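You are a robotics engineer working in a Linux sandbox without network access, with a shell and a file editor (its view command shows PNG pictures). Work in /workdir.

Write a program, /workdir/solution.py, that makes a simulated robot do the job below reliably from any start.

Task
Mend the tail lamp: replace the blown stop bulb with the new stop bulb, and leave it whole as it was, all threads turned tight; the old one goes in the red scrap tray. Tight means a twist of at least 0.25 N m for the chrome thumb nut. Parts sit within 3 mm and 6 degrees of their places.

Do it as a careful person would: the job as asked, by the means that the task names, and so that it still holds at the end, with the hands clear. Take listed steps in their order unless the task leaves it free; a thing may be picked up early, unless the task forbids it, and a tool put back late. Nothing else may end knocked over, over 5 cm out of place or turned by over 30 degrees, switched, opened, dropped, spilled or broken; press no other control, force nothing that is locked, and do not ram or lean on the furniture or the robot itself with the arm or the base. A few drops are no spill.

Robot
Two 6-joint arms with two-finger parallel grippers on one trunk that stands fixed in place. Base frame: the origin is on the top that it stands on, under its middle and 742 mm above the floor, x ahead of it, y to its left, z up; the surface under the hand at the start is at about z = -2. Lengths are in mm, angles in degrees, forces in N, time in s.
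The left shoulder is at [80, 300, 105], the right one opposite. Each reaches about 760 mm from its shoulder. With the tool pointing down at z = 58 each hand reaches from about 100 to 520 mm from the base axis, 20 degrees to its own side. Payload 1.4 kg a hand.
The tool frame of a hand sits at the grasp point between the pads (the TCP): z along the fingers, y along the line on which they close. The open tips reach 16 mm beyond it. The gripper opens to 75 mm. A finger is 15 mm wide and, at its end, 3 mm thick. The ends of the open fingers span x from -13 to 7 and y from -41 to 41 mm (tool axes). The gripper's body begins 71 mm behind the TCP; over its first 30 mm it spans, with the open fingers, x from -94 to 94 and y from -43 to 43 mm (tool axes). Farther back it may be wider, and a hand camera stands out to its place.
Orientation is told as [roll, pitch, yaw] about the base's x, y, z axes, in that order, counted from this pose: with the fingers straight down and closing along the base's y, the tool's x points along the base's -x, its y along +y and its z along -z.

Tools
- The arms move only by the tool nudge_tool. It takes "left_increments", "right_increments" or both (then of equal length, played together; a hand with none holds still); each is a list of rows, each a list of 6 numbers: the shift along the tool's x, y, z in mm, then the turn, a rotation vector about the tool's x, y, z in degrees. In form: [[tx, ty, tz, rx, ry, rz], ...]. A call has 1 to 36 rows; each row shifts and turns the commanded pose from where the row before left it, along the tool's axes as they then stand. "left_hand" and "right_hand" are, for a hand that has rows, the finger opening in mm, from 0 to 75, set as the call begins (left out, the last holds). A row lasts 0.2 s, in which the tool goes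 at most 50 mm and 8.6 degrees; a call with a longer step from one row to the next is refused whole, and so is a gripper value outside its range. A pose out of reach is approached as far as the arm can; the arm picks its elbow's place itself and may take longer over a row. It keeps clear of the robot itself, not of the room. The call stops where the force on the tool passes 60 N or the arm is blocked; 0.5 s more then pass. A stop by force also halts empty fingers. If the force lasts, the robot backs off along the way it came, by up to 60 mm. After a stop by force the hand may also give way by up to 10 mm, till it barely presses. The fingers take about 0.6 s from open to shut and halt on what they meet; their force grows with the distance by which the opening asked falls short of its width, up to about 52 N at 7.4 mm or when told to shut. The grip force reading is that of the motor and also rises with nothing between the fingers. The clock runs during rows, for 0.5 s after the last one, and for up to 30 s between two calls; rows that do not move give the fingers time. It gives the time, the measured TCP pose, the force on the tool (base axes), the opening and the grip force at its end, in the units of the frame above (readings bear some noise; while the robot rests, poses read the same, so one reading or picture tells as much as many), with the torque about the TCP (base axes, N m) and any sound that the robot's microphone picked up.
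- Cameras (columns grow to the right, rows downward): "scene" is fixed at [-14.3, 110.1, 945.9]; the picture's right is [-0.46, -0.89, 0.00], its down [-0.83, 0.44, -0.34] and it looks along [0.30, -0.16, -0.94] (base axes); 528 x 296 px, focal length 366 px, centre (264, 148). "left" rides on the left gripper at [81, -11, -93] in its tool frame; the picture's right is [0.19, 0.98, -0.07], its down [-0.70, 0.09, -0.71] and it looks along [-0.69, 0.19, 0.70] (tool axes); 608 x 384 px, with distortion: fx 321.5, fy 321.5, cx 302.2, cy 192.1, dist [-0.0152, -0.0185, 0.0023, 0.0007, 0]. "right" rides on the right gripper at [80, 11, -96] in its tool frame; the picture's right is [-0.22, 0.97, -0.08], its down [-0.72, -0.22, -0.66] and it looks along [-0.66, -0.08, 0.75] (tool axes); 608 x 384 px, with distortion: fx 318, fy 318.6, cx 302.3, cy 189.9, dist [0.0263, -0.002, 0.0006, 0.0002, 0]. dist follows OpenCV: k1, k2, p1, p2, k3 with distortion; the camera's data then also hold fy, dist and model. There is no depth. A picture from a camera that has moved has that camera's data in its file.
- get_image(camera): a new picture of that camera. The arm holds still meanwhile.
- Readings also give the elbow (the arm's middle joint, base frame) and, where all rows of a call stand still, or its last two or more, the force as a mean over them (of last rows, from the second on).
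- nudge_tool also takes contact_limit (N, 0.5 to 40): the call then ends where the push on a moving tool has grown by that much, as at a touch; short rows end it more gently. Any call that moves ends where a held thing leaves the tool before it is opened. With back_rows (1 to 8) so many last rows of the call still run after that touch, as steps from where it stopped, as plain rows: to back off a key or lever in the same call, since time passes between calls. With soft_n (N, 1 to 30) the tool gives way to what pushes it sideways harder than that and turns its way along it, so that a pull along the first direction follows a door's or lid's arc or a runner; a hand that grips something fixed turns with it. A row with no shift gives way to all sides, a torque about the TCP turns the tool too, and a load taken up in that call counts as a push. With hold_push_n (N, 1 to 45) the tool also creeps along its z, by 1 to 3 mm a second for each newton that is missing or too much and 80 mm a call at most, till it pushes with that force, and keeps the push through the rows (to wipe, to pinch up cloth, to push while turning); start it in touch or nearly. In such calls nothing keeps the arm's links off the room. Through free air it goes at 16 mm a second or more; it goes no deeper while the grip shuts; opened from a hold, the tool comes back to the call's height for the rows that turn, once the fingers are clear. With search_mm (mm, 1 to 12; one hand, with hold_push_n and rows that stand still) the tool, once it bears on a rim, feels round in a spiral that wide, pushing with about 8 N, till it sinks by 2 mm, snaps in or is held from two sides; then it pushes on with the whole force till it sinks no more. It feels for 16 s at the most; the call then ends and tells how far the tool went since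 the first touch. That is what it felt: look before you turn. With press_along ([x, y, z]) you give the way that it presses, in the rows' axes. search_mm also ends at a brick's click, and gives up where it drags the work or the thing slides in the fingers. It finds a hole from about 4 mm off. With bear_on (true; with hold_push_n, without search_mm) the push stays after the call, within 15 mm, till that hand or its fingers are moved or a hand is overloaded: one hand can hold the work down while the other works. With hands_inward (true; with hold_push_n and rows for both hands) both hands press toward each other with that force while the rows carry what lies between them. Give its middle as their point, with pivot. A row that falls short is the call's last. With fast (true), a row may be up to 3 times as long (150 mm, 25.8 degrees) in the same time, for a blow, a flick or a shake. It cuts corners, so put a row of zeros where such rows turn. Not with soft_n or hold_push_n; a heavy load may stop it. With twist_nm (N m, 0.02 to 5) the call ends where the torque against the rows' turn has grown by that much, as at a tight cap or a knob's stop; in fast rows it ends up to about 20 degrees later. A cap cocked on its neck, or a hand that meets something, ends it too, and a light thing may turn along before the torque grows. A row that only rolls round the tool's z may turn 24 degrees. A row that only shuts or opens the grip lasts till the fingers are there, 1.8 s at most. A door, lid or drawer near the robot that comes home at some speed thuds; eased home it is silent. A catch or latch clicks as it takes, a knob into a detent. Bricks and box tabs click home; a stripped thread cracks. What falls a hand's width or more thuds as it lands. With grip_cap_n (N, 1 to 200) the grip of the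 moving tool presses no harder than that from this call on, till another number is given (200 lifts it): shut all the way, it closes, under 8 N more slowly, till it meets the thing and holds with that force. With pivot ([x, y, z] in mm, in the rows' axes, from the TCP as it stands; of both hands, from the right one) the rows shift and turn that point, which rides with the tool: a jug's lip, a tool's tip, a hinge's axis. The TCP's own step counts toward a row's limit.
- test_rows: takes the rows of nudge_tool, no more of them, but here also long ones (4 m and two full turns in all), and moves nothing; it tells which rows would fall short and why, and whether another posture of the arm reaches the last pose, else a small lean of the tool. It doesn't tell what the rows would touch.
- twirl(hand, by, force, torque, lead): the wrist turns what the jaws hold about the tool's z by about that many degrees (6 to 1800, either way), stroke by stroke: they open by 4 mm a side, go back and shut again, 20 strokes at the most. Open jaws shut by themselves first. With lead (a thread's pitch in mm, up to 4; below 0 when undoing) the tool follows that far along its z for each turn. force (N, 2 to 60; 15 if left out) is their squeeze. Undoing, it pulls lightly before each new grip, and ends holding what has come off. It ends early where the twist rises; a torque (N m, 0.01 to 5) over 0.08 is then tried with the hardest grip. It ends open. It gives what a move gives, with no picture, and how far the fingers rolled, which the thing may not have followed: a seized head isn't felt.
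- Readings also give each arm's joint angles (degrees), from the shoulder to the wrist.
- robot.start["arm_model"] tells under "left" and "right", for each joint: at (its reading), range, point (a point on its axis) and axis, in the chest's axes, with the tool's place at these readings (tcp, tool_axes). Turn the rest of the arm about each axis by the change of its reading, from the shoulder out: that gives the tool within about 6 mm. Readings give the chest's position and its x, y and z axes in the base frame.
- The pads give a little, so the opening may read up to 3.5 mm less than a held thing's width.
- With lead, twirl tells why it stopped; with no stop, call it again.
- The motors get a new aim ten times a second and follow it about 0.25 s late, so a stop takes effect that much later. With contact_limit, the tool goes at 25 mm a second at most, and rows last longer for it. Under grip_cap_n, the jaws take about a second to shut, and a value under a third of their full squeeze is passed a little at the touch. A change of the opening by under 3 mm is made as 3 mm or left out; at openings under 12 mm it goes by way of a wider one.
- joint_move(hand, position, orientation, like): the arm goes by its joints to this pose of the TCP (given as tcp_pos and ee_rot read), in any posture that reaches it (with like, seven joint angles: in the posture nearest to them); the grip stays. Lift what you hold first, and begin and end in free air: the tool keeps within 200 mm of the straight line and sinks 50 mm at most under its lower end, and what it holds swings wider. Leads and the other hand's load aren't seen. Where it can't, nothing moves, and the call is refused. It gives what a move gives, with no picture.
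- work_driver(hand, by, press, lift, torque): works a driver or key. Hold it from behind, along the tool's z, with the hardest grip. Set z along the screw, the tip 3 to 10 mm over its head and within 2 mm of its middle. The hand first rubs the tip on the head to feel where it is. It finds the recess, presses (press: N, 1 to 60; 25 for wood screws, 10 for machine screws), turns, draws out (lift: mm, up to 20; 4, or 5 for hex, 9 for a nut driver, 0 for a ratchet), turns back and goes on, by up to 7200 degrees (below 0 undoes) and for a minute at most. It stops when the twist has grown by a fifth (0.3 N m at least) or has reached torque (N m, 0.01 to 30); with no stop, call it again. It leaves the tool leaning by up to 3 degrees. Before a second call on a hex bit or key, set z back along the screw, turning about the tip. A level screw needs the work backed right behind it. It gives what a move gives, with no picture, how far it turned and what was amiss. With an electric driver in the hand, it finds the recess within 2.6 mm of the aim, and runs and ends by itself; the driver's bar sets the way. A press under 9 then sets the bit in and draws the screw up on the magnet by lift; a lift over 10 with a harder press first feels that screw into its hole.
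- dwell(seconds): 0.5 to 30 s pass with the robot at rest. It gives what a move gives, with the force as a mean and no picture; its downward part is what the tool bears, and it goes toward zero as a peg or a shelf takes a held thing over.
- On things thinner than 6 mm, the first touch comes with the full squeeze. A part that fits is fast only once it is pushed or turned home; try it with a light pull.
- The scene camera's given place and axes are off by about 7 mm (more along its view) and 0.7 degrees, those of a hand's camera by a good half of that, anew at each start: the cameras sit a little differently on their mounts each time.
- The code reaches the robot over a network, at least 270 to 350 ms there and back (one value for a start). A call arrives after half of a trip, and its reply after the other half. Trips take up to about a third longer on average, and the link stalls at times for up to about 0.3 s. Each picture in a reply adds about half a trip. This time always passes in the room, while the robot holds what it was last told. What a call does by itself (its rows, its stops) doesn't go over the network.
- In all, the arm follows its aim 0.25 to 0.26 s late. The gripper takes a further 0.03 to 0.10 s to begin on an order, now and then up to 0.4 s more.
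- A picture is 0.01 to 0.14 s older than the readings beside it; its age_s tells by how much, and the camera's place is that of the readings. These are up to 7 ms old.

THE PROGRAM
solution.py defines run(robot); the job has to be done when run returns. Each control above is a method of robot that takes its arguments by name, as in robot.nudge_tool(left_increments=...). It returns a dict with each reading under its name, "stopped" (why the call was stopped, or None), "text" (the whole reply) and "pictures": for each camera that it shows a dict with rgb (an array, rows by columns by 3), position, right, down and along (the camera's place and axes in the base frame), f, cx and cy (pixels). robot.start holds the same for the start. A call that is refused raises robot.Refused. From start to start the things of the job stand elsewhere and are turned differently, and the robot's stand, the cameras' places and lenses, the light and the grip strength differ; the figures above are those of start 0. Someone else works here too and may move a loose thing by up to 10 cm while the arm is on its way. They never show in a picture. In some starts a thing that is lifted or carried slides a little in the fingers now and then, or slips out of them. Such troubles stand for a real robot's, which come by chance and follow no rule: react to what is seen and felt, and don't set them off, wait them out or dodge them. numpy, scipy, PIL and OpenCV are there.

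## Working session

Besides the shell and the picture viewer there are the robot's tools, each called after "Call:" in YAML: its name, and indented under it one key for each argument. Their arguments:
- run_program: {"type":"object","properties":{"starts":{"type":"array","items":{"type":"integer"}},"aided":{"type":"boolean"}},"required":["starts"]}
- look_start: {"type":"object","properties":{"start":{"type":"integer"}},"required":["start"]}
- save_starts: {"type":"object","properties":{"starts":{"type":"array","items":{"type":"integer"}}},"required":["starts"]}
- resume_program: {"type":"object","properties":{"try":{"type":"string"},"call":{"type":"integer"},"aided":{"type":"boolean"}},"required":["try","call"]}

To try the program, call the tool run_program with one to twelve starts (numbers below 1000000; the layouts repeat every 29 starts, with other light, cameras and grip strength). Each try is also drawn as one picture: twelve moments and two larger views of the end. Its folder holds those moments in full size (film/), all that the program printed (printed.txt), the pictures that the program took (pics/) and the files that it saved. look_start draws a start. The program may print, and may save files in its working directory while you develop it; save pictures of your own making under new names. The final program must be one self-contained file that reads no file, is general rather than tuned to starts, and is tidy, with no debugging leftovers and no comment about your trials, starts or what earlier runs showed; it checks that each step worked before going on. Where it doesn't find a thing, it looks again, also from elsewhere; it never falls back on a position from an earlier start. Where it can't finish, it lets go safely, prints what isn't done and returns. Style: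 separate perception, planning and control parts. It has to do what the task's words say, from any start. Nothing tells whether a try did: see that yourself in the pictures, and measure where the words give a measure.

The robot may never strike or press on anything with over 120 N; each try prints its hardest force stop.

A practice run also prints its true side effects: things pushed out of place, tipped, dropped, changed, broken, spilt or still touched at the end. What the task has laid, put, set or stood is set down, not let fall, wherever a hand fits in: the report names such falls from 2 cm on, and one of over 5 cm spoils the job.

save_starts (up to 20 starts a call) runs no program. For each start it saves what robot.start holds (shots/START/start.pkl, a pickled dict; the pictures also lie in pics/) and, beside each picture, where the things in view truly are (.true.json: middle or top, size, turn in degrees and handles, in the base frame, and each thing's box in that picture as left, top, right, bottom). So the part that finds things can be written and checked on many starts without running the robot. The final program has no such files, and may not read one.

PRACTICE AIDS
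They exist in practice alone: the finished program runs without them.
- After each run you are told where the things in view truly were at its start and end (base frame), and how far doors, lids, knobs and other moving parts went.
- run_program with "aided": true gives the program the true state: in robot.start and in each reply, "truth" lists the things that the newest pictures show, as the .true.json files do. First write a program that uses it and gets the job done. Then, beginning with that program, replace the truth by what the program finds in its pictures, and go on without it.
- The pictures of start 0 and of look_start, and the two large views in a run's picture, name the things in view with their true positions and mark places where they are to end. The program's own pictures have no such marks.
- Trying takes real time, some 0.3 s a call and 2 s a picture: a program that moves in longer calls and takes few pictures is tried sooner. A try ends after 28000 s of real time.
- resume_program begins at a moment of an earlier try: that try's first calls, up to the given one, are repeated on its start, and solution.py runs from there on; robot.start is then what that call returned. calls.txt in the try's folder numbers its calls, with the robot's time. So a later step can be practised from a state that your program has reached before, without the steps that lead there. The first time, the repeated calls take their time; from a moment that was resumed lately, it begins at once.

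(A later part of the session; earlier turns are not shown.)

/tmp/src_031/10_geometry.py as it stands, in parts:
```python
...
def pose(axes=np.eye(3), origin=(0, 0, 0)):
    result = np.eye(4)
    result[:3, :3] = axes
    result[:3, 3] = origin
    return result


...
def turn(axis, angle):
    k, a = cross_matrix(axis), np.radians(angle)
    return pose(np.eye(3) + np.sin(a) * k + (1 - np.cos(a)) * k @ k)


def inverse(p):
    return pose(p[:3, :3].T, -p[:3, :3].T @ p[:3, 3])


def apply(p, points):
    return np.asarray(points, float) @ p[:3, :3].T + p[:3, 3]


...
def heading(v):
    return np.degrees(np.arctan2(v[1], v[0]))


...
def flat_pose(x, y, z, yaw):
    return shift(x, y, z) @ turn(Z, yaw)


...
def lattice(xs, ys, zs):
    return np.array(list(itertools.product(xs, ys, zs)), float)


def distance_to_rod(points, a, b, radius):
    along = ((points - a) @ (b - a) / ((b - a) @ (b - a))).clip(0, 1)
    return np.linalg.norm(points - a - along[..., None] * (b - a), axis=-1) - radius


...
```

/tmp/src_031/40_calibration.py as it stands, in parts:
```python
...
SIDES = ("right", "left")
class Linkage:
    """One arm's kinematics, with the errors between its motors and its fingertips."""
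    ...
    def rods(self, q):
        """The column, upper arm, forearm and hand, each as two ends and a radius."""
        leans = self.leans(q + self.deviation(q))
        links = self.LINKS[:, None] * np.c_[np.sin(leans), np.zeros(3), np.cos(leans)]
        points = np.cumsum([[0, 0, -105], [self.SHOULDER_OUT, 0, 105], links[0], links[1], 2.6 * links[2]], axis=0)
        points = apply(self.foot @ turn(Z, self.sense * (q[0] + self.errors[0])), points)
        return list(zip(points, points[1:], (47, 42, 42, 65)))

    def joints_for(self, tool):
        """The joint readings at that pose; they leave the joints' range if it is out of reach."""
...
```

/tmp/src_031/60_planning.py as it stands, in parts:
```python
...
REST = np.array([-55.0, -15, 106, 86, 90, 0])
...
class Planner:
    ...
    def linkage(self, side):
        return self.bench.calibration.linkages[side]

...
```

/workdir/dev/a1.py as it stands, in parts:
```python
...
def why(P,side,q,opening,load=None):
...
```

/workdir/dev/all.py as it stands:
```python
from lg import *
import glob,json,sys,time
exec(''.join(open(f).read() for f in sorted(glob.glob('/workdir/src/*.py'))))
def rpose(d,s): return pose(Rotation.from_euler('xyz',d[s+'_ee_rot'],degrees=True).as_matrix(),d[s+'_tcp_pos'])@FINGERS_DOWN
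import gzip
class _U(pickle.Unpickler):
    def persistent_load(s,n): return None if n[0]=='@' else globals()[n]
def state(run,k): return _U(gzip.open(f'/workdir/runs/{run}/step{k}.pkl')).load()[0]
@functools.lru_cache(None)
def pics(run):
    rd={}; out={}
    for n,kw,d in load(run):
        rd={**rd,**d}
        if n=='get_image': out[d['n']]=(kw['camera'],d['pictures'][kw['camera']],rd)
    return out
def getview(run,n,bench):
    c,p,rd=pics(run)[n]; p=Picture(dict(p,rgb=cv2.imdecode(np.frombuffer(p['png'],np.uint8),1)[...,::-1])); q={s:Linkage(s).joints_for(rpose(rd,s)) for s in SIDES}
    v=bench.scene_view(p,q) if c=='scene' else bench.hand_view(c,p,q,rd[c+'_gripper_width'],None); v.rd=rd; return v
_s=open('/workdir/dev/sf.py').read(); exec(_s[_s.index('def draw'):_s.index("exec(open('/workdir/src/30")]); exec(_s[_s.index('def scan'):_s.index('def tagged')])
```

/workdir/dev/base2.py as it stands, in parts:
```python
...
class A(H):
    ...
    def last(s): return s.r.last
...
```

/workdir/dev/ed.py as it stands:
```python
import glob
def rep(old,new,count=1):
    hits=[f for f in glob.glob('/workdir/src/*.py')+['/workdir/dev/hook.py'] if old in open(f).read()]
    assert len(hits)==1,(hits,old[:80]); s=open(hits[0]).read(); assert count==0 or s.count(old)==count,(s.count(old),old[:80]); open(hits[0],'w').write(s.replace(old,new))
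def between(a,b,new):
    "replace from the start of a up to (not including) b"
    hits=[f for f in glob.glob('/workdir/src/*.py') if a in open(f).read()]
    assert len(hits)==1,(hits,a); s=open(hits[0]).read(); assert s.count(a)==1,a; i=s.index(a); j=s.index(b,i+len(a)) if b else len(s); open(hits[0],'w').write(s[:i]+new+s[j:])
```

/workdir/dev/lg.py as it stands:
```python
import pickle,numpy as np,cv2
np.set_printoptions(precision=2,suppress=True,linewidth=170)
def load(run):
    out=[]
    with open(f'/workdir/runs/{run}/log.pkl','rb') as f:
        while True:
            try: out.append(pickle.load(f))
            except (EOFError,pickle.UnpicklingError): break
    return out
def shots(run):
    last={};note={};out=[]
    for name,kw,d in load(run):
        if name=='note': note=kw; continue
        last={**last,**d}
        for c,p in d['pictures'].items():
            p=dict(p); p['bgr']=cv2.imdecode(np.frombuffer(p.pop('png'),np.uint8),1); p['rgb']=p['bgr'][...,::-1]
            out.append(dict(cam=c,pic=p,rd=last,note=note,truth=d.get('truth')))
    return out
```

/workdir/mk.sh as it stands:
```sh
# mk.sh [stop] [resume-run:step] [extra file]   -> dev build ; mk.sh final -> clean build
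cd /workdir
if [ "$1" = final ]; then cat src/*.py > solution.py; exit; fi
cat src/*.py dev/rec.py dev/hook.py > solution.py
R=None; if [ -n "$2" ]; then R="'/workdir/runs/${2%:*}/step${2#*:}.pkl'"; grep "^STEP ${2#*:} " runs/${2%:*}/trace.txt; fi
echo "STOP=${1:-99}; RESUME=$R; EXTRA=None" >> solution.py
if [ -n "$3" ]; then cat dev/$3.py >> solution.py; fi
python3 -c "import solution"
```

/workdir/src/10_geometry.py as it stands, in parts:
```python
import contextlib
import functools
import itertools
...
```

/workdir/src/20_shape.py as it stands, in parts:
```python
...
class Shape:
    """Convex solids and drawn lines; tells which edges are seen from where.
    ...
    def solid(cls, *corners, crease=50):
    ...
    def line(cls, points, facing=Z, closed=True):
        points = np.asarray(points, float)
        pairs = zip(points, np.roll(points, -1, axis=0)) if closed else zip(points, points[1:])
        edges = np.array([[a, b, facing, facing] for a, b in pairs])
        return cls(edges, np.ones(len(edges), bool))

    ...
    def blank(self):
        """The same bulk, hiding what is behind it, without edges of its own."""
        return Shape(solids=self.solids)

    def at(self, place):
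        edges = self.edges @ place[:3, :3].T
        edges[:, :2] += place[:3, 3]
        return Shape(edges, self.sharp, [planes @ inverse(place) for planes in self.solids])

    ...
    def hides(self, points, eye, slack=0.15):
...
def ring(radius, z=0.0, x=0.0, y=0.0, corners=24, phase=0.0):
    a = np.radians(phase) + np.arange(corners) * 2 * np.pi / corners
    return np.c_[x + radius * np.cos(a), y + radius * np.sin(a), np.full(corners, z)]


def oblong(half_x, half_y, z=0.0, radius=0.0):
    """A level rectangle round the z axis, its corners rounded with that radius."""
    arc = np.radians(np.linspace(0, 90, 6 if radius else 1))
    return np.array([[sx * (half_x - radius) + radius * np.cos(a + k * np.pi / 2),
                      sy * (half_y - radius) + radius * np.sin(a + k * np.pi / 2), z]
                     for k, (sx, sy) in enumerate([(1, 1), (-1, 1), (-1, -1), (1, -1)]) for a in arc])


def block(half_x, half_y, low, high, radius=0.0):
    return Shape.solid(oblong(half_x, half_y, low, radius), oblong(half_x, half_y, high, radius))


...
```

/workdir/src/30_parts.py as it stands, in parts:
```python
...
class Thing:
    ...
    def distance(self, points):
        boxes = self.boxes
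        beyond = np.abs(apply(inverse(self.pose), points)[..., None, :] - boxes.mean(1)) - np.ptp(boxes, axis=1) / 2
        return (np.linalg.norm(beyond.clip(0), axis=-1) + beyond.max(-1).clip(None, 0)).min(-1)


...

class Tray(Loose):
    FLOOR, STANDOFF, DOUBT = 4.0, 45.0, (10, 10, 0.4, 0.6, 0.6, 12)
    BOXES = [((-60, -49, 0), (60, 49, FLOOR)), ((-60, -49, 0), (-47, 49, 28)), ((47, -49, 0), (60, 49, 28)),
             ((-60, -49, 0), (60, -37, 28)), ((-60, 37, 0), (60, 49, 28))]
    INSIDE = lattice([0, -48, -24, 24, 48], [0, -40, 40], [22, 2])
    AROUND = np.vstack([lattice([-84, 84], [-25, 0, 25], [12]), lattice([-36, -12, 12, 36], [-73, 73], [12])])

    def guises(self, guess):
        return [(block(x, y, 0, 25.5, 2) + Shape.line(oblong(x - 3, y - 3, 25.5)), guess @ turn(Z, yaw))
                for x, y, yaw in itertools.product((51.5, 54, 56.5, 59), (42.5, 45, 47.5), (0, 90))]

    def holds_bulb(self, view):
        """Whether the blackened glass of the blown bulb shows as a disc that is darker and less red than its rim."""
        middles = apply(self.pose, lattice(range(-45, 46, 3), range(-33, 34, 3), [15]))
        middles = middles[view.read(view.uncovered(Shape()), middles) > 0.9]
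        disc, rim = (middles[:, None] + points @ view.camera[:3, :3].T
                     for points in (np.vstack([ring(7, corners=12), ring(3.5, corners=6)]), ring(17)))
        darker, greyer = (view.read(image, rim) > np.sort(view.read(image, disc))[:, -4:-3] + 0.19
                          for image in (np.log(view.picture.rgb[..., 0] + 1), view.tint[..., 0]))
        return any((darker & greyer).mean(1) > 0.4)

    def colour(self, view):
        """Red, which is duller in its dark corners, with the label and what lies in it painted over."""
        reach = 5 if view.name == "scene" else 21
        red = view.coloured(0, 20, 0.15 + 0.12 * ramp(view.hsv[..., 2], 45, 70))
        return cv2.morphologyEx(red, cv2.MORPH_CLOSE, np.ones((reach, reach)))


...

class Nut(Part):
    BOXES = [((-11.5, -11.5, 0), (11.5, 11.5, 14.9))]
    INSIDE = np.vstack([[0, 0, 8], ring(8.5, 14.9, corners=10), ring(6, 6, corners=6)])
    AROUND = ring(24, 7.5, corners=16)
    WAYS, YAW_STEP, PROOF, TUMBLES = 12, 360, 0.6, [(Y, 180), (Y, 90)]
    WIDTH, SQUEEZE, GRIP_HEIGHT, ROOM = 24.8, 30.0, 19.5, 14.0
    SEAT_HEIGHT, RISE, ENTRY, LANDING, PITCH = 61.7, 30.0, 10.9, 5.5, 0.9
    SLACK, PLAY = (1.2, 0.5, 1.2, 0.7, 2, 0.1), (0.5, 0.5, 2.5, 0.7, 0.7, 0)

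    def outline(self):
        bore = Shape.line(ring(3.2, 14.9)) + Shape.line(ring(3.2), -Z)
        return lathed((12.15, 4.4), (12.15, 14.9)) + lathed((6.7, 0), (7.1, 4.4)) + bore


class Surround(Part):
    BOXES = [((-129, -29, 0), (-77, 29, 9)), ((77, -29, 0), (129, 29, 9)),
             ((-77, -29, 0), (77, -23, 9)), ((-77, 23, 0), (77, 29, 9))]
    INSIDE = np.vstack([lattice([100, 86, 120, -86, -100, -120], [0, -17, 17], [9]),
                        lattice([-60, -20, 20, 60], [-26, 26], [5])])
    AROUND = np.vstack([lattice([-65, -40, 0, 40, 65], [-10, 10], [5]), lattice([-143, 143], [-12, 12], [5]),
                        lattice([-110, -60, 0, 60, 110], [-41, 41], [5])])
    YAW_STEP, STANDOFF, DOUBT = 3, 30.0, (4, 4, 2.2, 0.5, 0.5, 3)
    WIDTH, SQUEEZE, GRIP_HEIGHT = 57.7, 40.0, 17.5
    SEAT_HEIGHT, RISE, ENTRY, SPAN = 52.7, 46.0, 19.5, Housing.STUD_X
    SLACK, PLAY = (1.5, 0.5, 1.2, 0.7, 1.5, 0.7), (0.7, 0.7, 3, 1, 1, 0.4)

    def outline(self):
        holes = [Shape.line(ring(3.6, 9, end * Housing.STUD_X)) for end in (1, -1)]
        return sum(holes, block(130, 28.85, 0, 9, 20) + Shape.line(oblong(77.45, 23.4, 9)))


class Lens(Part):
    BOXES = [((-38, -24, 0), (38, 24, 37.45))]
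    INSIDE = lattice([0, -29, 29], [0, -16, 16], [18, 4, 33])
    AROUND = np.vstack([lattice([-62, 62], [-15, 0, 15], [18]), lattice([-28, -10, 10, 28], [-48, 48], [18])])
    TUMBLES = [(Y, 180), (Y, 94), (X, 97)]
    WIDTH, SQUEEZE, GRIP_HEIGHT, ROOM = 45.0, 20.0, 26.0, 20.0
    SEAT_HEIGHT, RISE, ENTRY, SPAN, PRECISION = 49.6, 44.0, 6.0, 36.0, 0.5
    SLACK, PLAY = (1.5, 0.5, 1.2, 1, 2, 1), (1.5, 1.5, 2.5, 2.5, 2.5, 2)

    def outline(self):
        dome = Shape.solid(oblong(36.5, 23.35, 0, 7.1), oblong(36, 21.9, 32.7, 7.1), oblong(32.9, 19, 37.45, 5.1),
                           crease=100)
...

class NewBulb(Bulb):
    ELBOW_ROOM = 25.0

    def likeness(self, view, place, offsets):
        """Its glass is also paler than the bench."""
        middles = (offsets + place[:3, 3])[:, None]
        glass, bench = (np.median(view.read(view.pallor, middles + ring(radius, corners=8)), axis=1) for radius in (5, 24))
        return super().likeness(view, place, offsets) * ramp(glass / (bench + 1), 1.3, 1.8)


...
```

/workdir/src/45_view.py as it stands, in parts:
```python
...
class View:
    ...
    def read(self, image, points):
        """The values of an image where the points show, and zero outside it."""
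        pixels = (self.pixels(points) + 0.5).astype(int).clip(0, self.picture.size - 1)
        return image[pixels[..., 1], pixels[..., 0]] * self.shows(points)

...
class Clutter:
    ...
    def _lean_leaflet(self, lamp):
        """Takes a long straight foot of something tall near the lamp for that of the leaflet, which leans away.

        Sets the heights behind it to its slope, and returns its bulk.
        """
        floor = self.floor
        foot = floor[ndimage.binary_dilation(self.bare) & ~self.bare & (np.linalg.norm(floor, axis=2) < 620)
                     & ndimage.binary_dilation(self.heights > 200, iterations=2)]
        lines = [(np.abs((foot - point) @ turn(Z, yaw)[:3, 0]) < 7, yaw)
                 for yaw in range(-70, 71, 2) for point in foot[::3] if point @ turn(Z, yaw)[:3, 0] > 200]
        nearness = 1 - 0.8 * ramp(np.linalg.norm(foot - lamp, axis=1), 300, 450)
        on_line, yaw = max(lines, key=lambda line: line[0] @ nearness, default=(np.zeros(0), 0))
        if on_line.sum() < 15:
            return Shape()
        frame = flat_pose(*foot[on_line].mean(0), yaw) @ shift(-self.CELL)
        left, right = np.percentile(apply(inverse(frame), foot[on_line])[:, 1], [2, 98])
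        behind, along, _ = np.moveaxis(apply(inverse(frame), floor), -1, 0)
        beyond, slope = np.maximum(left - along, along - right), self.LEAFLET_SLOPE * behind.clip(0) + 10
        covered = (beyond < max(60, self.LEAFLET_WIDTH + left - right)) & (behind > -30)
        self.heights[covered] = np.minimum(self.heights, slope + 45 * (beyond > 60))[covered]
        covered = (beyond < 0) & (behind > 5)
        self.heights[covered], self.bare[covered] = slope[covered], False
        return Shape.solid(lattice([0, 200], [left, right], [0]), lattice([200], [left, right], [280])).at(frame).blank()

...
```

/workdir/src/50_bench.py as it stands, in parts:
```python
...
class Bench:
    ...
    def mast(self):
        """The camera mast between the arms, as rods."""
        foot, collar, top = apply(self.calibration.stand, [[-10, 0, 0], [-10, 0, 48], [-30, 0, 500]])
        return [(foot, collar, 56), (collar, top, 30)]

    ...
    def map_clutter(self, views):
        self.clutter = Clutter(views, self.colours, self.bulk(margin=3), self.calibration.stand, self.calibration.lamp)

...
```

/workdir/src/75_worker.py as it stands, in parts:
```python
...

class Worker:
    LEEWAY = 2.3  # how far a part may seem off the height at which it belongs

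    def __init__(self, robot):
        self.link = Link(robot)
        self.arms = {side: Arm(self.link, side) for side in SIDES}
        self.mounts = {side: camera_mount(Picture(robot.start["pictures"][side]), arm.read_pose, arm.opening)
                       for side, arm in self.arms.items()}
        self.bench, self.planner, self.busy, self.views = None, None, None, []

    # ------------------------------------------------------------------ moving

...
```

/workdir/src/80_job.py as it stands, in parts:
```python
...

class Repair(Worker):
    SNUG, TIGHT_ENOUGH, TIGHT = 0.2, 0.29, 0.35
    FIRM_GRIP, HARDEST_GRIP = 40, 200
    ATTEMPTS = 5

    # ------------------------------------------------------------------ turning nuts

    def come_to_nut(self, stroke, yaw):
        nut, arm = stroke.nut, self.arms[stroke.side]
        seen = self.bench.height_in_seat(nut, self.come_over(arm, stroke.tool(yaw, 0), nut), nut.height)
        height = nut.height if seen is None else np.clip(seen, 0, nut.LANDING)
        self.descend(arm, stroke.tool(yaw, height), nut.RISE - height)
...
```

```bash
cd /workdir && grep -E '^  #(2[0-9]|11[7-9]|19[0-2]) ' runs/032_start144/trace.txt | cut -c1-170; cd dev; cat h6.py; python3 - <<'E'
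import sys; sys.path.insert(0,'/workdir/dev')
from a1 import *
j=state('032_start144',1); P=j.planner; rd={}; Q={}
for n,kw,d in load('032_start144'):
    rd={**rd,**d}
    if d.get('n') in (26,27,118,119,191,192): Q[d['n']]={s:Linkage(s).joints_for(rpose(rd,s)) for s in SIDES}
for a,b in ((26,27),(118,119),(191,192)):
    s=max(SIDES,key=lambda s:np.abs(Q[a][s]-Q[b][s]).max()); print(a,b,s,Q[a][s],Q[b][s])
    print(*min((why(P,s,q,75) for q in np.linspace(Q[a][s],Q[b][s],30)),key=lambda w:w[1]+100*(w[0]!='clutter')))
H=j.bench.clutter.heights
for y in range(30,62,2): print(f'{y*10-720:5}',' '.join(f'{int(H[x,y]/10):2}' for x in range(14,46,1)))
E
```

```text
  #20 nudge right=5 right_hand=75.0 t=43.2 [ 154.7 -435.9  244.1] [  0.2 -27.6 -54.9] [-1.3  0.9 -1.5] w 75.0 0.2 
  #21 nudge right=27 right_hand=75.0 t=49.5 [184.1  26.9 154.8] [11.4 -5.  -0.1] [-0.8 -2.5  0.1] w 75.0 0.1 
  #22 get_i camera=right 
  #23 nudge right=10 right_hand=75.0 t=54.2 [200.7   9.3 153. ] [ -0.1 -13.6  69.6] [ 0.  -2.5 -0.2] w 75.0 0.0 
  #24 get_i camera=right 
  #25 nudge right=10 right_hand=75.0 t=59.2 [229.3  20.2 154.1] [-12.   -4.8 140.3] [2.  2.3 1.3] w 75.0 0.1 
  #26 get_i camera=right 
  #27 nudge right=29 t=68.0 [ 158.5 -433.6  294.9] [  0.8 -38.4 -54.5] [ 1.8  0.8 -0.1] w 75.0 0.1 
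  #28 nudge right=6 t=70.1 [ 156.4 -437.   174.6] [ -0.7  -4.1 -55.4] [-0.1 -0.8  0.9] w 75.0 0.1 
  #29 nudge left=21 left_hand=75.0 t=75.2 [311.1 152.3 151.4] [   9.3   -5.1 -103.8] [-0.6  0.9 -1.8] w 75.0 0.1 
  #117 get_i camera=left 
  #118 nudge left=17 t=376.6 [157.  438.2 177. ] [-0.1 -3.7 55.1] [1.9 0.6 1.7] w 38.8 0.0 
  #119 nudge right=23 right_hand=38.86 t=383.0 [179.8   2.4 220.4] [ 13.4   4.3 -40.2] [-0.8 -1.1 -2.1] w 39.0 0.0 
  #190 get_i camera=right 
  #191 nudge right=5 t=604.7 [193.5 -84.3 164.2] [  5.2  -2.4 -11.1] [ 0.3  0.4 -1.5] w 38.4 0.1 
  #192 nudge right=17 t=608.9 [ 156.8 -437.1  175. ] [  0.4  -2.8 -55.2] [ 2.2 -0.8  1.9] w 38.4 0.0 
from all import *
from all import _U
np.set_printoptions(suppress=True,precision=0,linewidth=200)
out=[]
for run in sorted(glob.glob('/workdir/runs/'+sys.argv[1]+'_*')):
    run=run.split('/')[-1]; j,_,n1,G=_U(gzip.open(f'/workdir/runs/{run}/step1.pkl')).load(); b=j.bench
    t=next(t for _,_,d in load(run) for t in d.get('truth') or [] if 'block' in t['name'])
    s=t['size']; F=G@flat_pose(*t['centre'],t['yaw']); c=apply(F,lattice(*[(-s/2,s/2) for s in ((s[2],s[0],s[0]) if t['tilt'] else s)])); c2=apply(F,lattice(*[(-s/2,s/2) for s in ((s[0],s[2],s[0]) if t['tilt'] else s)]))
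    V=[getview(run,n,b) for n in pics(run) if n<=n1]; b.map_clutter(V); C=b.clutter
    if C.distance(c2).max()<C.distance(c).max(): c=c2
    print(run,C.distance(c).max().round(),'room',C.room(c).max().round())
    im=cv2.applyColorMap((np.sqrt(C.heights/320)*255).clip(0,255).astype(np.uint8),cv2.COLORMAP_JET)[::-1,::-1]; im=cv2.resize(im,None,fx=2,fy=2,interpolation=0)
    for p in np.vstack([apply(t.pose,t.cloud()) for t in b.things()]+[c]): cv2.circle(im,(int((720-p[1])*.2+1),int((690-p[0])*.2+1)),0,(255,255,255),-1)
    out.append(im); pics.cache_clear()
out+=[out[0]*0]*(-len(out)%4)
cv2.imwrite('/workdir/dev/m.png',np.vstack([np.hstack(out[i:i+4]) for i in range(0,len(out),4)]))
26 27 right [ 68.4  10.8  86.7  69.6  89.2 -71.3] [-54.3 -32.6  89.8  84.4  89.3   0.1]
clutter 15.6 [  7.  -40.5  16.    0. ] [ 359.  -277.   220.1]
118 119 right [-54.4 -15.6 106.1  85.5  90.8   1. ] [ 59.8  -0.6  85.6  81.1  88.2 100.7]
clutter 13.8 [-96.   61.5 -56.    0. ] [ 383.4 -306.4  260.2]
191 192 right [49.3 -4.6 99.9 78.9 89.5 60.3] [-55.2 -14.4 105.3  86.4  89.6   0. ]
clutter 11.7 [-96.   61.5 -56.    0. ] [ 367.7 -291.6  229.4]
 -420  0  0  0  0  0  0  0  0  0  0  0  0  0  0  0  0  0  0  0  0  0  8  8  8 11 10  9  8  8  8  8  8
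 -400  0  0  0  0  0  0  0  0  0  0  0  0  0  0  0  0  0  0  0  0  0  0  0  8  8  8  8  9 10 10 10 10
 -380  0  0  0  0  0  0  0  0  0  0  0  0  0  0  0  0  0  0  0  0  0  0  0  0  0  8  8  8 12 12 13 13
 -360  0  0  0  0  0  0  0  0  0  0  0  0  0  0  0  0  0  0  0  0  0  0  0  0  0  0  0  0  8  8 15 15
 -340  0  0  0  0  0  0  0  0  0  0  0  0  0  0  0  0  0  0  0  0  0  0  0  0  0  2  1  0  0  0  8 34
 -320  0  0  0  0  0  0  0  0  0  0  0  0  0  0  0  0  0  0  0  0  0 11  5 11  5  4  3 27 29 30 31 32
 -300  0  0  0  0  0  0  0  0  0  0  0  0  0  0  0  0  0 10 10  8  9  7  6 21 22 24 25 26 27 29 30 31
 -280  0  0  0  0  0  0  0  0  0  0  0  0  0  7  9 10 11 12 14 15 16 17 19 20 21 22 24 25 26 27 29 30
 -260  0  0  0  0  0  0  0  0  0  0  2  4  5  6  7  9 10 11 12 14 15 16 17 19 20 21 22 24 25 26 28 29
 -240  0  0  0  0  0  0  0  0  0  0  0  2  4  5  6  7  9 10 11 12 14 15 16 17 19 20 21 23 24 25 26 28
 -220  0  0  0  0  0  0  0  0  0  0  0  0  2  4  5  6  7  9 10 11 12 14 15 16 18 19 20 21 23 24 25 26
 -200  0  0  0  0  0  0  0  0  0  0  0  0  0  2  4  5  6  7  9 10 11 13 14 15 16 18 19 20 21 23 24 25
 -180  0  0  0  0  0  0  0  0  0  0  0  0  0  1  2  4  5  6  7  9 10 11 13 14 15 16 18 19 20 21 23 24
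 -160  3  0  0  0  0  0  0  0  0  0  0  0  0  0  1  2  4  5  6  8  9 10 11 13 14 15 16 18 19 20 21 23
 -140  3  0  0  0  0  0  0  0  0  0  0  0  0  0  0  1  3  4  5  6  8  9 10 11 13 14 15 16 18 19 20 21
 -120  0  0  0  0  0  0  0  0  0  0  0  0  0  0  0  0  1  3  4  5  6  8  9 10 11 13 14 15 16 18 19 20
```

```bash
cd /workdir/dev && cat > lf.py <<'E'
from all import *
from all import _U
np.set_printoptions(suppress=True,precision=0,linewidth=200)
for run in sorted(glob.glob('/workdir/runs/03[0-9]_*')+glob.glob('/workdir/runs/029_*')):
    run=run.split('/')[-1]
    try: j,_,n1,G=_U(gzip.open(f'/workdir/runs/{run}/step1.pkl')).load()
    except Exception: continue
    b=j.bench; t=next((t for _,_,d in load(run) for t in d.get('truth') or [] if 'leaflet' in t['name']),None)
    s=np.array(t['size'])/2; F=G@flat_pose(*t['centre'],t['yaw'])
    if len(sys.argv)>1: b.map_clutter([getview(run,n,b) for n in pics(run) if n<=n1]); pics.cache_clear()
    P=apply(F,[[[u*s[0],v*s[1],v*s[2]] for v in (-.9,0,1)] for u in (-1,0,1)])
    print(run[-3:],t['size'],*b.clutter.distance(P),'reach',np.min([np.linalg.norm(P[[0,2],2,:2]-[60,y],axis=1) for y in (300,-300)],axis=0))
E
python3 lf.py
```

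```text
127 [400.0, 183.0, 253.0] [-5. -5. -5.] [-5. -5. -5.] [-2. -5.  9.] reach [491. 585.]
128 [412.0, 189.0, 260.0] [ 1.  5. 11.] [-5. -5. -5.] [-5. -5. 60.] reach [530. 620.]
129 [439.0, 201.0, 277.0] [-2. 12. 36.] [-5. -5. -5.] [ 1.  3. 21.] reach [532. 553.]
130 [394.0, 181.0, 249.0] [-3. -5.  9.] [-5. -5. -5.] [-5. -5. 50.] reach [668. 612.]
131 [404.0, 185.0, 255.0] [-5. -4. 71.] [-5. -5. -5.] [-3.  7. 39.] reach [540. 540.]
132 [446.0, 205.0, 282.0] [ 1. 12. 11.] [-5. -5. -5.] [-2.  0. 15.] reach [524. 548.]
133 [391.0, 179.0, 247.0] [-5. 14. 70.] [-5. -5. -5.] [-5.  6. 40.] reach [475. 443.]
134 [401.0, 184.0, 253.0] [-3. -3. 23.] [-5. -5. -5.] [-3.  2. 16.] reach [615. 487.]
136 [429.0, 197.0, 271.0] [-5. -1. 61.] [-5. -5. -5.] [-1. -5.  3.] reach [557. 674.]
137 [414.0, 190.0, 261.0] [-3.  6. 55.] [-5. -5. -5.] [-3. -4. 27.] reach [597. 644.]
138 [428.0, 196.0, 270.0] [-5. 31. 43.] [-5. -5. -5.] [-5. -5. -5.] reach [364. 715.]
139 [419.0, 192.0, 265.0] [-1. -5. 27.] [-5. -5. -5.] [-5. -4. 74.] reach [606. 544.]
140 [447.0, 205.0, 282.0] [-5.  2. 48.] [-5. -5. -5.] [-3.  5. 35.] reach [641. 544.]
141 [405.0, 186.0, 256.0] [ 0. -2. 30.] [-5. -5.  9.] [ 0. -4. 22.] reach [663. 654.]
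142 [450.0, 206.0, 284.0] [-5. 11. 25.] [-5. -5. -5.] [-1.  6.  5.] reach [683. 502.]
144 [406.0, 186.0, 256.0] [-5. 15. 52.] [-4. -5. -5.] [-1.  3.  7.] reach [585. 337.]
133 [391.0, 179.0, 247.0] [-5. 14. 72.] [-5. -5. -5.] [ 5.  9. 31.] reach [475. 443.]
143 [421.0, 193.0, 266.0] [-5. -1. 54.] [-0. -3. -3.] [-5.  1.  3.] reach [443. 579.]
144 [406.0, 186.0, 256.0] [-5. 22. 54.] [-4. -5. -5.] [-0.  3. 21.] reach [585. 336.]
159 [394.0, 181.0, 249.0] [-2. -4. -5.] [-5. -5. -5.] [-5. -5.  7.] reach [668. 620.]
164 [413.0, 189.0, 261.0] [-5. -1. -2.] [-5. -5. -5.] [-1. -5. 11.] reach [690. 508.]
167 [428.0, 196.0, 270.0] [-1.  8.  5.] [-5. -4. -5.] [-5. -5. 23.] reach [409. 708.]
```

```bash
cd /workdir/dev && cat > lf2.py <<'E'
from all import *
from all import _U
np.set_printoptions(suppress=True,precision=0,linewidth=200)
for run in sorted(glob.glob('/workdir/runs/03[0-9]_*')+glob.glob('/workdir/runs/029_*')):
    run=run.split('/')[-1]
    try: j,_,n1,G=_U(gzip.open(f'/workdir/runs/{run}/step1.pkl')).load()
    except Exception: continue
    b=j.bench; t=next((t for _,_,d in load(run) for t in d.get('truth') or [] if 'leaflet' in t['name']),None)
    s=np.array(t['size'])/2; F=G@flat_pose(*t['centre'],t['yaw'])
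    u=np.arange(-400,400.,2); h=b.clutter.leaflet.hides(apply(F,np.c_[u,0*u,0*u-200]),1e5*Z)
    print(run[-3:],'short by',(np.array([u[h].min()+s[0],s[0]-u[h].max()]) if h.any() else None),end=' | ')
print()
for k in range(29):
    T={}
    for f in glob.glob(f'/workdir/shots/{k}/pics/*.true.json')+glob.glob(f'/workdir/shots/{k+29}/pics/*.true.json'):
        for t in json.load(open(f))['things']:
            if 'centre' in t: T.setdefault(t['name'],t)
    t=T['tail lamp leaflet']; s=np.array(t['size'])/2; F=flat_pose(*t['centre'],t['yaw'])
    for n in ('red scrap tray','new stop bulb'):
        if n in T:
            p=apply(inverse(F),T[n]['centre'])
            if p[1]+s[1]>-30: print(k,n,'beyond',round(abs(p[0])-s[0]),'behind',round(p[1]+s[1]))
E
python3 lf2.py
```

```text
127 short by [78. 16.] | 128 short by [14. 64.] | 129 short by [32. 24.] | 130 short by [19. 59.] | 131 short by [92. 44.] | 132 short by [11. 11.] | 133 short by [110.  90.] | 134 short by [24. 20.] | 136 short by [64.  6.] | 137 short by [59. 27.] | 138 short by None | 139 short by [34. 74.] | 140 short by [64. 52.] | 141 short by [36. 22.] | 142 short by [71.  9.] | 144 short by [79.  9.] | 133 short by [104.  20.] | 143 short by [106.  90.] | 144 short by [67. 21.] | 159 short by [ 7. 61.] | 164 short by [62. 28.] | 167 short by [ 8. 62.] | 
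28 red scrap tray beyond 193 behind -1
```

```bash
cd /workdir/dev && cat > e1.py <<'E'
from ed import *
rep('''        covered = (beyond < max(60, self.LEAFLET_WIDTH + left - right)) & (behind > -30)
        self.heights[covered] = np.minimum(self.heights, slope + 45 * (beyond > 60))[covered]
        covered = (beyond < 0) & (behind > 5)
''','''        missing = max(60, self.LEAFLET_WIDTH + left - right)
        covered = (beyond < missing) & (behind > -30)
        self.heights[covered] = np.minimum(self.heights, slope + 45 * (beyond > 60))[covered]
        covered = (beyond < np.minimum(behind + 20, min(missing, 110))) & (behind > 5)
''')
E
python3 e1.py; timeout 570 python3 lf.py 1
```

```text
127 [400.0, 183.0, 253.0] [-5. -5. -5.] [-5. -5. -5.] [-4. -5. -5.] reach [491. 585.]
128 [412.0, 189.0, 260.0] [-5. -5. -5.] [-5. -5. -5.] [-5. -5. -5.] reach [530. 620.]
129 [439.0, 201.0, 277.0] [-4. -5. -5.] [-5. -5. -5.] [-5. -5. -5.] reach [532. 553.]
130 [394.0, 181.0, 249.0] [-4. -5. -5.] [-5. -5. -5.] [-5. -5. -5.] reach [668. 612.]
131 [404.0, 185.0, 255.0] [-5. -5. -5.] [-5. -5. -5.] [ 4. -5. -5.] reach [540. 540.]
132 [446.0, 205.0, 282.0] [-5. -5. -5.] [-5. -5. -5.] [-2. -5. -5.] reach [524. 548.]
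133 [391.0, 179.0, 247.0] [-5.  4.  0.] [-5. -5. -5.] [-5. -5. -5.] reach [475. 443.]
134 [401.0, 184.0, 253.0] [-4. -4. -4.] [-5. -5. -5.] [-5. -5. -5.] reach [615. 487.]
136 [429.0, 197.0, 271.0] [-5. -4. -5.] [-5. -5. -5.] [-5. -5. -5.] reach [557. 674.]
137 [414.0, 190.0, 261.0] [-3. -5. -5.] [-5. -5. -5.] [-5. -5. -5.] reach [597. 644.]
138 [428.0, 196.0, 270.0] [-5. -5. -5.] [-5. -5. -5.] [-5. -5. 10.] reach [364. 715.]
139 [419.0, 192.0, 265.0] [-2. -5. -5.] [-5. -5. -5.] [-5. -5. -5.] reach [606. 544.]
140 [447.0, 205.0, 282.0] [-5. -5. -5.] [-5. -5. -5.] [-3. -5. -5.] reach [641. 544.]
141 [405.0, 186.0, 256.0] [-1. -5. 20.] [-5. -5.  4.] [ 0. -5. -5.] reach [663. 654.]
142 [450.0, 206.0, 284.0] [-5.  5.  6.] [-5. -5. -5.] [-4. -4. -5.] reach [683. 502.]
144 [406.0, 186.0, 256.0] [-5. -5. -5.] [-4. -5. -5.] [-1. -5. -5.] reach [585. 337.]
133 [391.0, 179.0, 247.0] [-5. -5. -5.] [-5. -5. -5.] [ 5.  1. -2.] reach [475. 443.]
143 [421.0, 193.0, 266.0] [-5. -5. -5.] [-4. -3. -3.] [-5.  5.  5.] reach [443. 579.]
144 [406.0, 186.0, 256.0] [-5. -5. -5.] [-4. -5. -5.] [-1. -5. -5.] reach [585. 336.]
159 [394.0, 181.0, 249.0] [-2. -4. -5.] [-5. -5. -5.] [-5. -5. -5.] reach [668. 620.]
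164 [413.0, 189.0, 261.0] [-5. -5. -5.] [-5. -5. -5.] [-1. -5. -5.] reach [690. 508.]
167 [428.0, 196.0, 270.0] [-5. -5. -5.] [-5. -4. -5.] [-5. -3. 30.] reach [409. 708.]
```

```bash
cd /workdir/dev && cat > e1.py <<'E'
from ed import *
rep('''        return [(block(x, y, 0, 25.5, 2) + Shape.line(oblong(x - 3, y - 3, 25.5)), guess @ turn(Z, yaw))
                for x, y, yaw in itertools.product((51.5, 54, 56.5, 59), (42.5, 45, 47.5), (0, 90))]
''','''        places = [guess, guess @ turn(Z, 90)]
        if self.pose is not None and distance(self.pose, guess) < 30:
            places.append(flat_pose(*self.pose[:2, 3], 0, heading(self.pose[:3, 0])))
        return [(block(x, y, 0, 25.5, 2) + Shape.line(oblong(x - 3, y - 3, 25.5)), place)
                for x, y, place in itertools.product((51.5, 54, 56.5, 59), (42.5, 45, 47.5), places)]
''')
E
python3 e1.py; cd ..; awk 'length>120{print FILENAME":"FNR": "$0}' src/*.py; python3 - <<'E'
import ast,glob,re,collections
s=''.join(open(f).read() for f in sorted(glob.glob('/workdir/src/*.py'))); t=ast.parse(s)
used=collections.Counter([n.id for n in ast.walk(t) if isinstance(n,ast.Name) and isinstance(n.ctx,ast.Load)]+[n.attr for n in ast.walk(t) if isinstance(n,ast.Attribute) and isinstance(n.ctx,ast.Load)])
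defs=[n.name for n in ast.walk(t) if isinstance(n,(ast.FunctionDef,ast.ClassDef))]+[n.id for n in ast.walk(t) if isinstance(n,ast.Name) and isinstance(n.ctx,ast.Store)]+[n.attr for n in ast.walk(t) if isinstance(n,ast.Attribute) and isinstance(n.ctx,ast.Store)]
print('unused',{d for d in defs if not used[d]})
for f in ast.walk(t):
    if isinstance(f,ast.FunctionDef):
        L={n.id for n in ast.walk(f) if isinstance(n,ast.Name) and isinstance(n.ctx,ast.Load)}
        u=[a.arg for a in f.args.args if a.arg not in L and a.arg!='self']+[n.id for n in ast.walk(f) if isinstance(n,ast.Name) and isinstance(n.ctx,ast.Store) and n.id not in L and n.id!='_']
        if u: print(f.name,u)
print([c.name for c in t.body if isinstance(c,ast.ClassDef) and not ast.get_docstring(c)])
E
```

```text
src/30_parts.py:233:             yaw = heading(last[:3, 0]) + (spread * rng.normal(0, 1400 / self.SPAN) if self.SPAN else rng.uniform(0, 360))
src/30_parts.py:378:         glass, bench = (np.median(view.read(view.pallor, middles + ring(radius, corners=8)), axis=1) for radius in (5, 24))
src/45_view.py:274:         return Shape.solid(lattice([0, 200], [left, right], [0]), lattice([200], [left, right], [280])).at(frame).blank()
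src/60_planning.py:143:         postures = up + rng.uniform(-0.1, 1.1, (400, 1)) * (over - up) + rng.normal(0, [6, 14, 16, 14, 12, 35], (400, 6))
src/60_planning.py:233:         room += [distance_to_rod(floor, *r) - 35 for r in self.bench.mast()[:1] + [self.linkage(s).rods(REST)[0] for s in SIDES]]
unused {'_', '__add__'}
likeness ['view', 'place', 'offsets']
['Tray', 'Nut', 'Surround', 'Lens', 'NewBulb', 'Worker', 'Repair']
```

```bash
cd /workdir/dev && cat > e1.py <<'E'
from ed import *
rep('''            yaw = heading(last[:3, 0]) + (spread * rng.normal(0, 1400 / self.SPAN) if self.SPAN else rng.uniform(0, 360))
''','''            swerve = spread * rng.normal(0, 1400 / self.SPAN) if self.SPAN else rng.uniform(0, 360)
            yaw = heading(last[:3, 0]) + swerve
''')
rep('''ring(radius, corners=8)), axis=1) for radius in (5, 24))''','''ring(radius, corners=8)), axis=1)
                        for radius in (5, 24))''')
rep('''        return Shape.solid(lattice([0, 200], [left, right], [0]), lattice([200], [left, right], [280])).at(frame).blank()
''','''        wedge = Shape.solid(lattice([0, 200], [left, right], [0]), lattice([200], [left, right], [280]))
        return wedge.at(frame).blank()
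''')
rep('''        postures = up + rng.uniform(-0.1, 1.1, (400, 1)) * (over - up) + rng.normal(0, [6, 14, 16, 14, 12, 35], (400, 6))
''','''        postures = up + rng.uniform(-0.1, 1.1, (400, 1)) * (over - up)
        postures += rng.normal(0, [6, 14, 16, 14, 12, 35], postures.shape)
''')
rep('''        room += [distance_to_rod(floor, *r) - 35 for r in self.bench.mast()[:1] + [self.linkage(s).rods(REST)[0] for s in SIDES]]
''','''        posts = self.bench.mast()[:1] + [self.linkage(side).rods(REST)[0] for side in SIDES]
        room += [distance_to_rod(floor, *post) - 35 for post in posts]
''')
rep('class Tray(Loose):\n','class Tray(Loose):\n    """The red scrap tray; its length and width vary on their own."""\n\n')
rep('class Nut(Part):\n','class Nut(Part):\n    """A chrome thumb nut: a knurled disc on a short collar."""\n\n')
rep('class Surround(Part):\n','class Surround(Part):\n    """The chrome frame that goes over both studs and holds the lenses down."""\n\n')
rep('class Lens(Part):\n','class Lens(Part):\n    """A hollow dome with a thin flange; two ribs on the housing keep it in place."""\n\n')
rep('class NewBulb(Bulb):\n','class NewBulb(Bulb):\n    """The clear bulb that lies on the bench at first."""\n\n')
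rep('class Worker:\n','class Worker:\n    """The skills that the job is made of. One arm works at a time; each skill raises Trouble if it fails."""\n\n')
rep('class Repair(Worker):\n','class Repair(Worker):\n    """Takes the lamp apart, changes the bulb and puts it together again. Twists are in N m, grips in N."""\n\n')
rep('import contextlib\n','''"""Mends a tail lamp: changes its blown stop bulb for the new one and puts it together again.

The arms' readings are too rough for the small parts, so all is measured against the lamp: each
picture from a hand camera is matched with the lamp's outline, which calibrates the arms as they work.
"""

import contextlib
''')
E
python3 e1.py; cd ..; sh mk.sh
```

```text
(no output)
```

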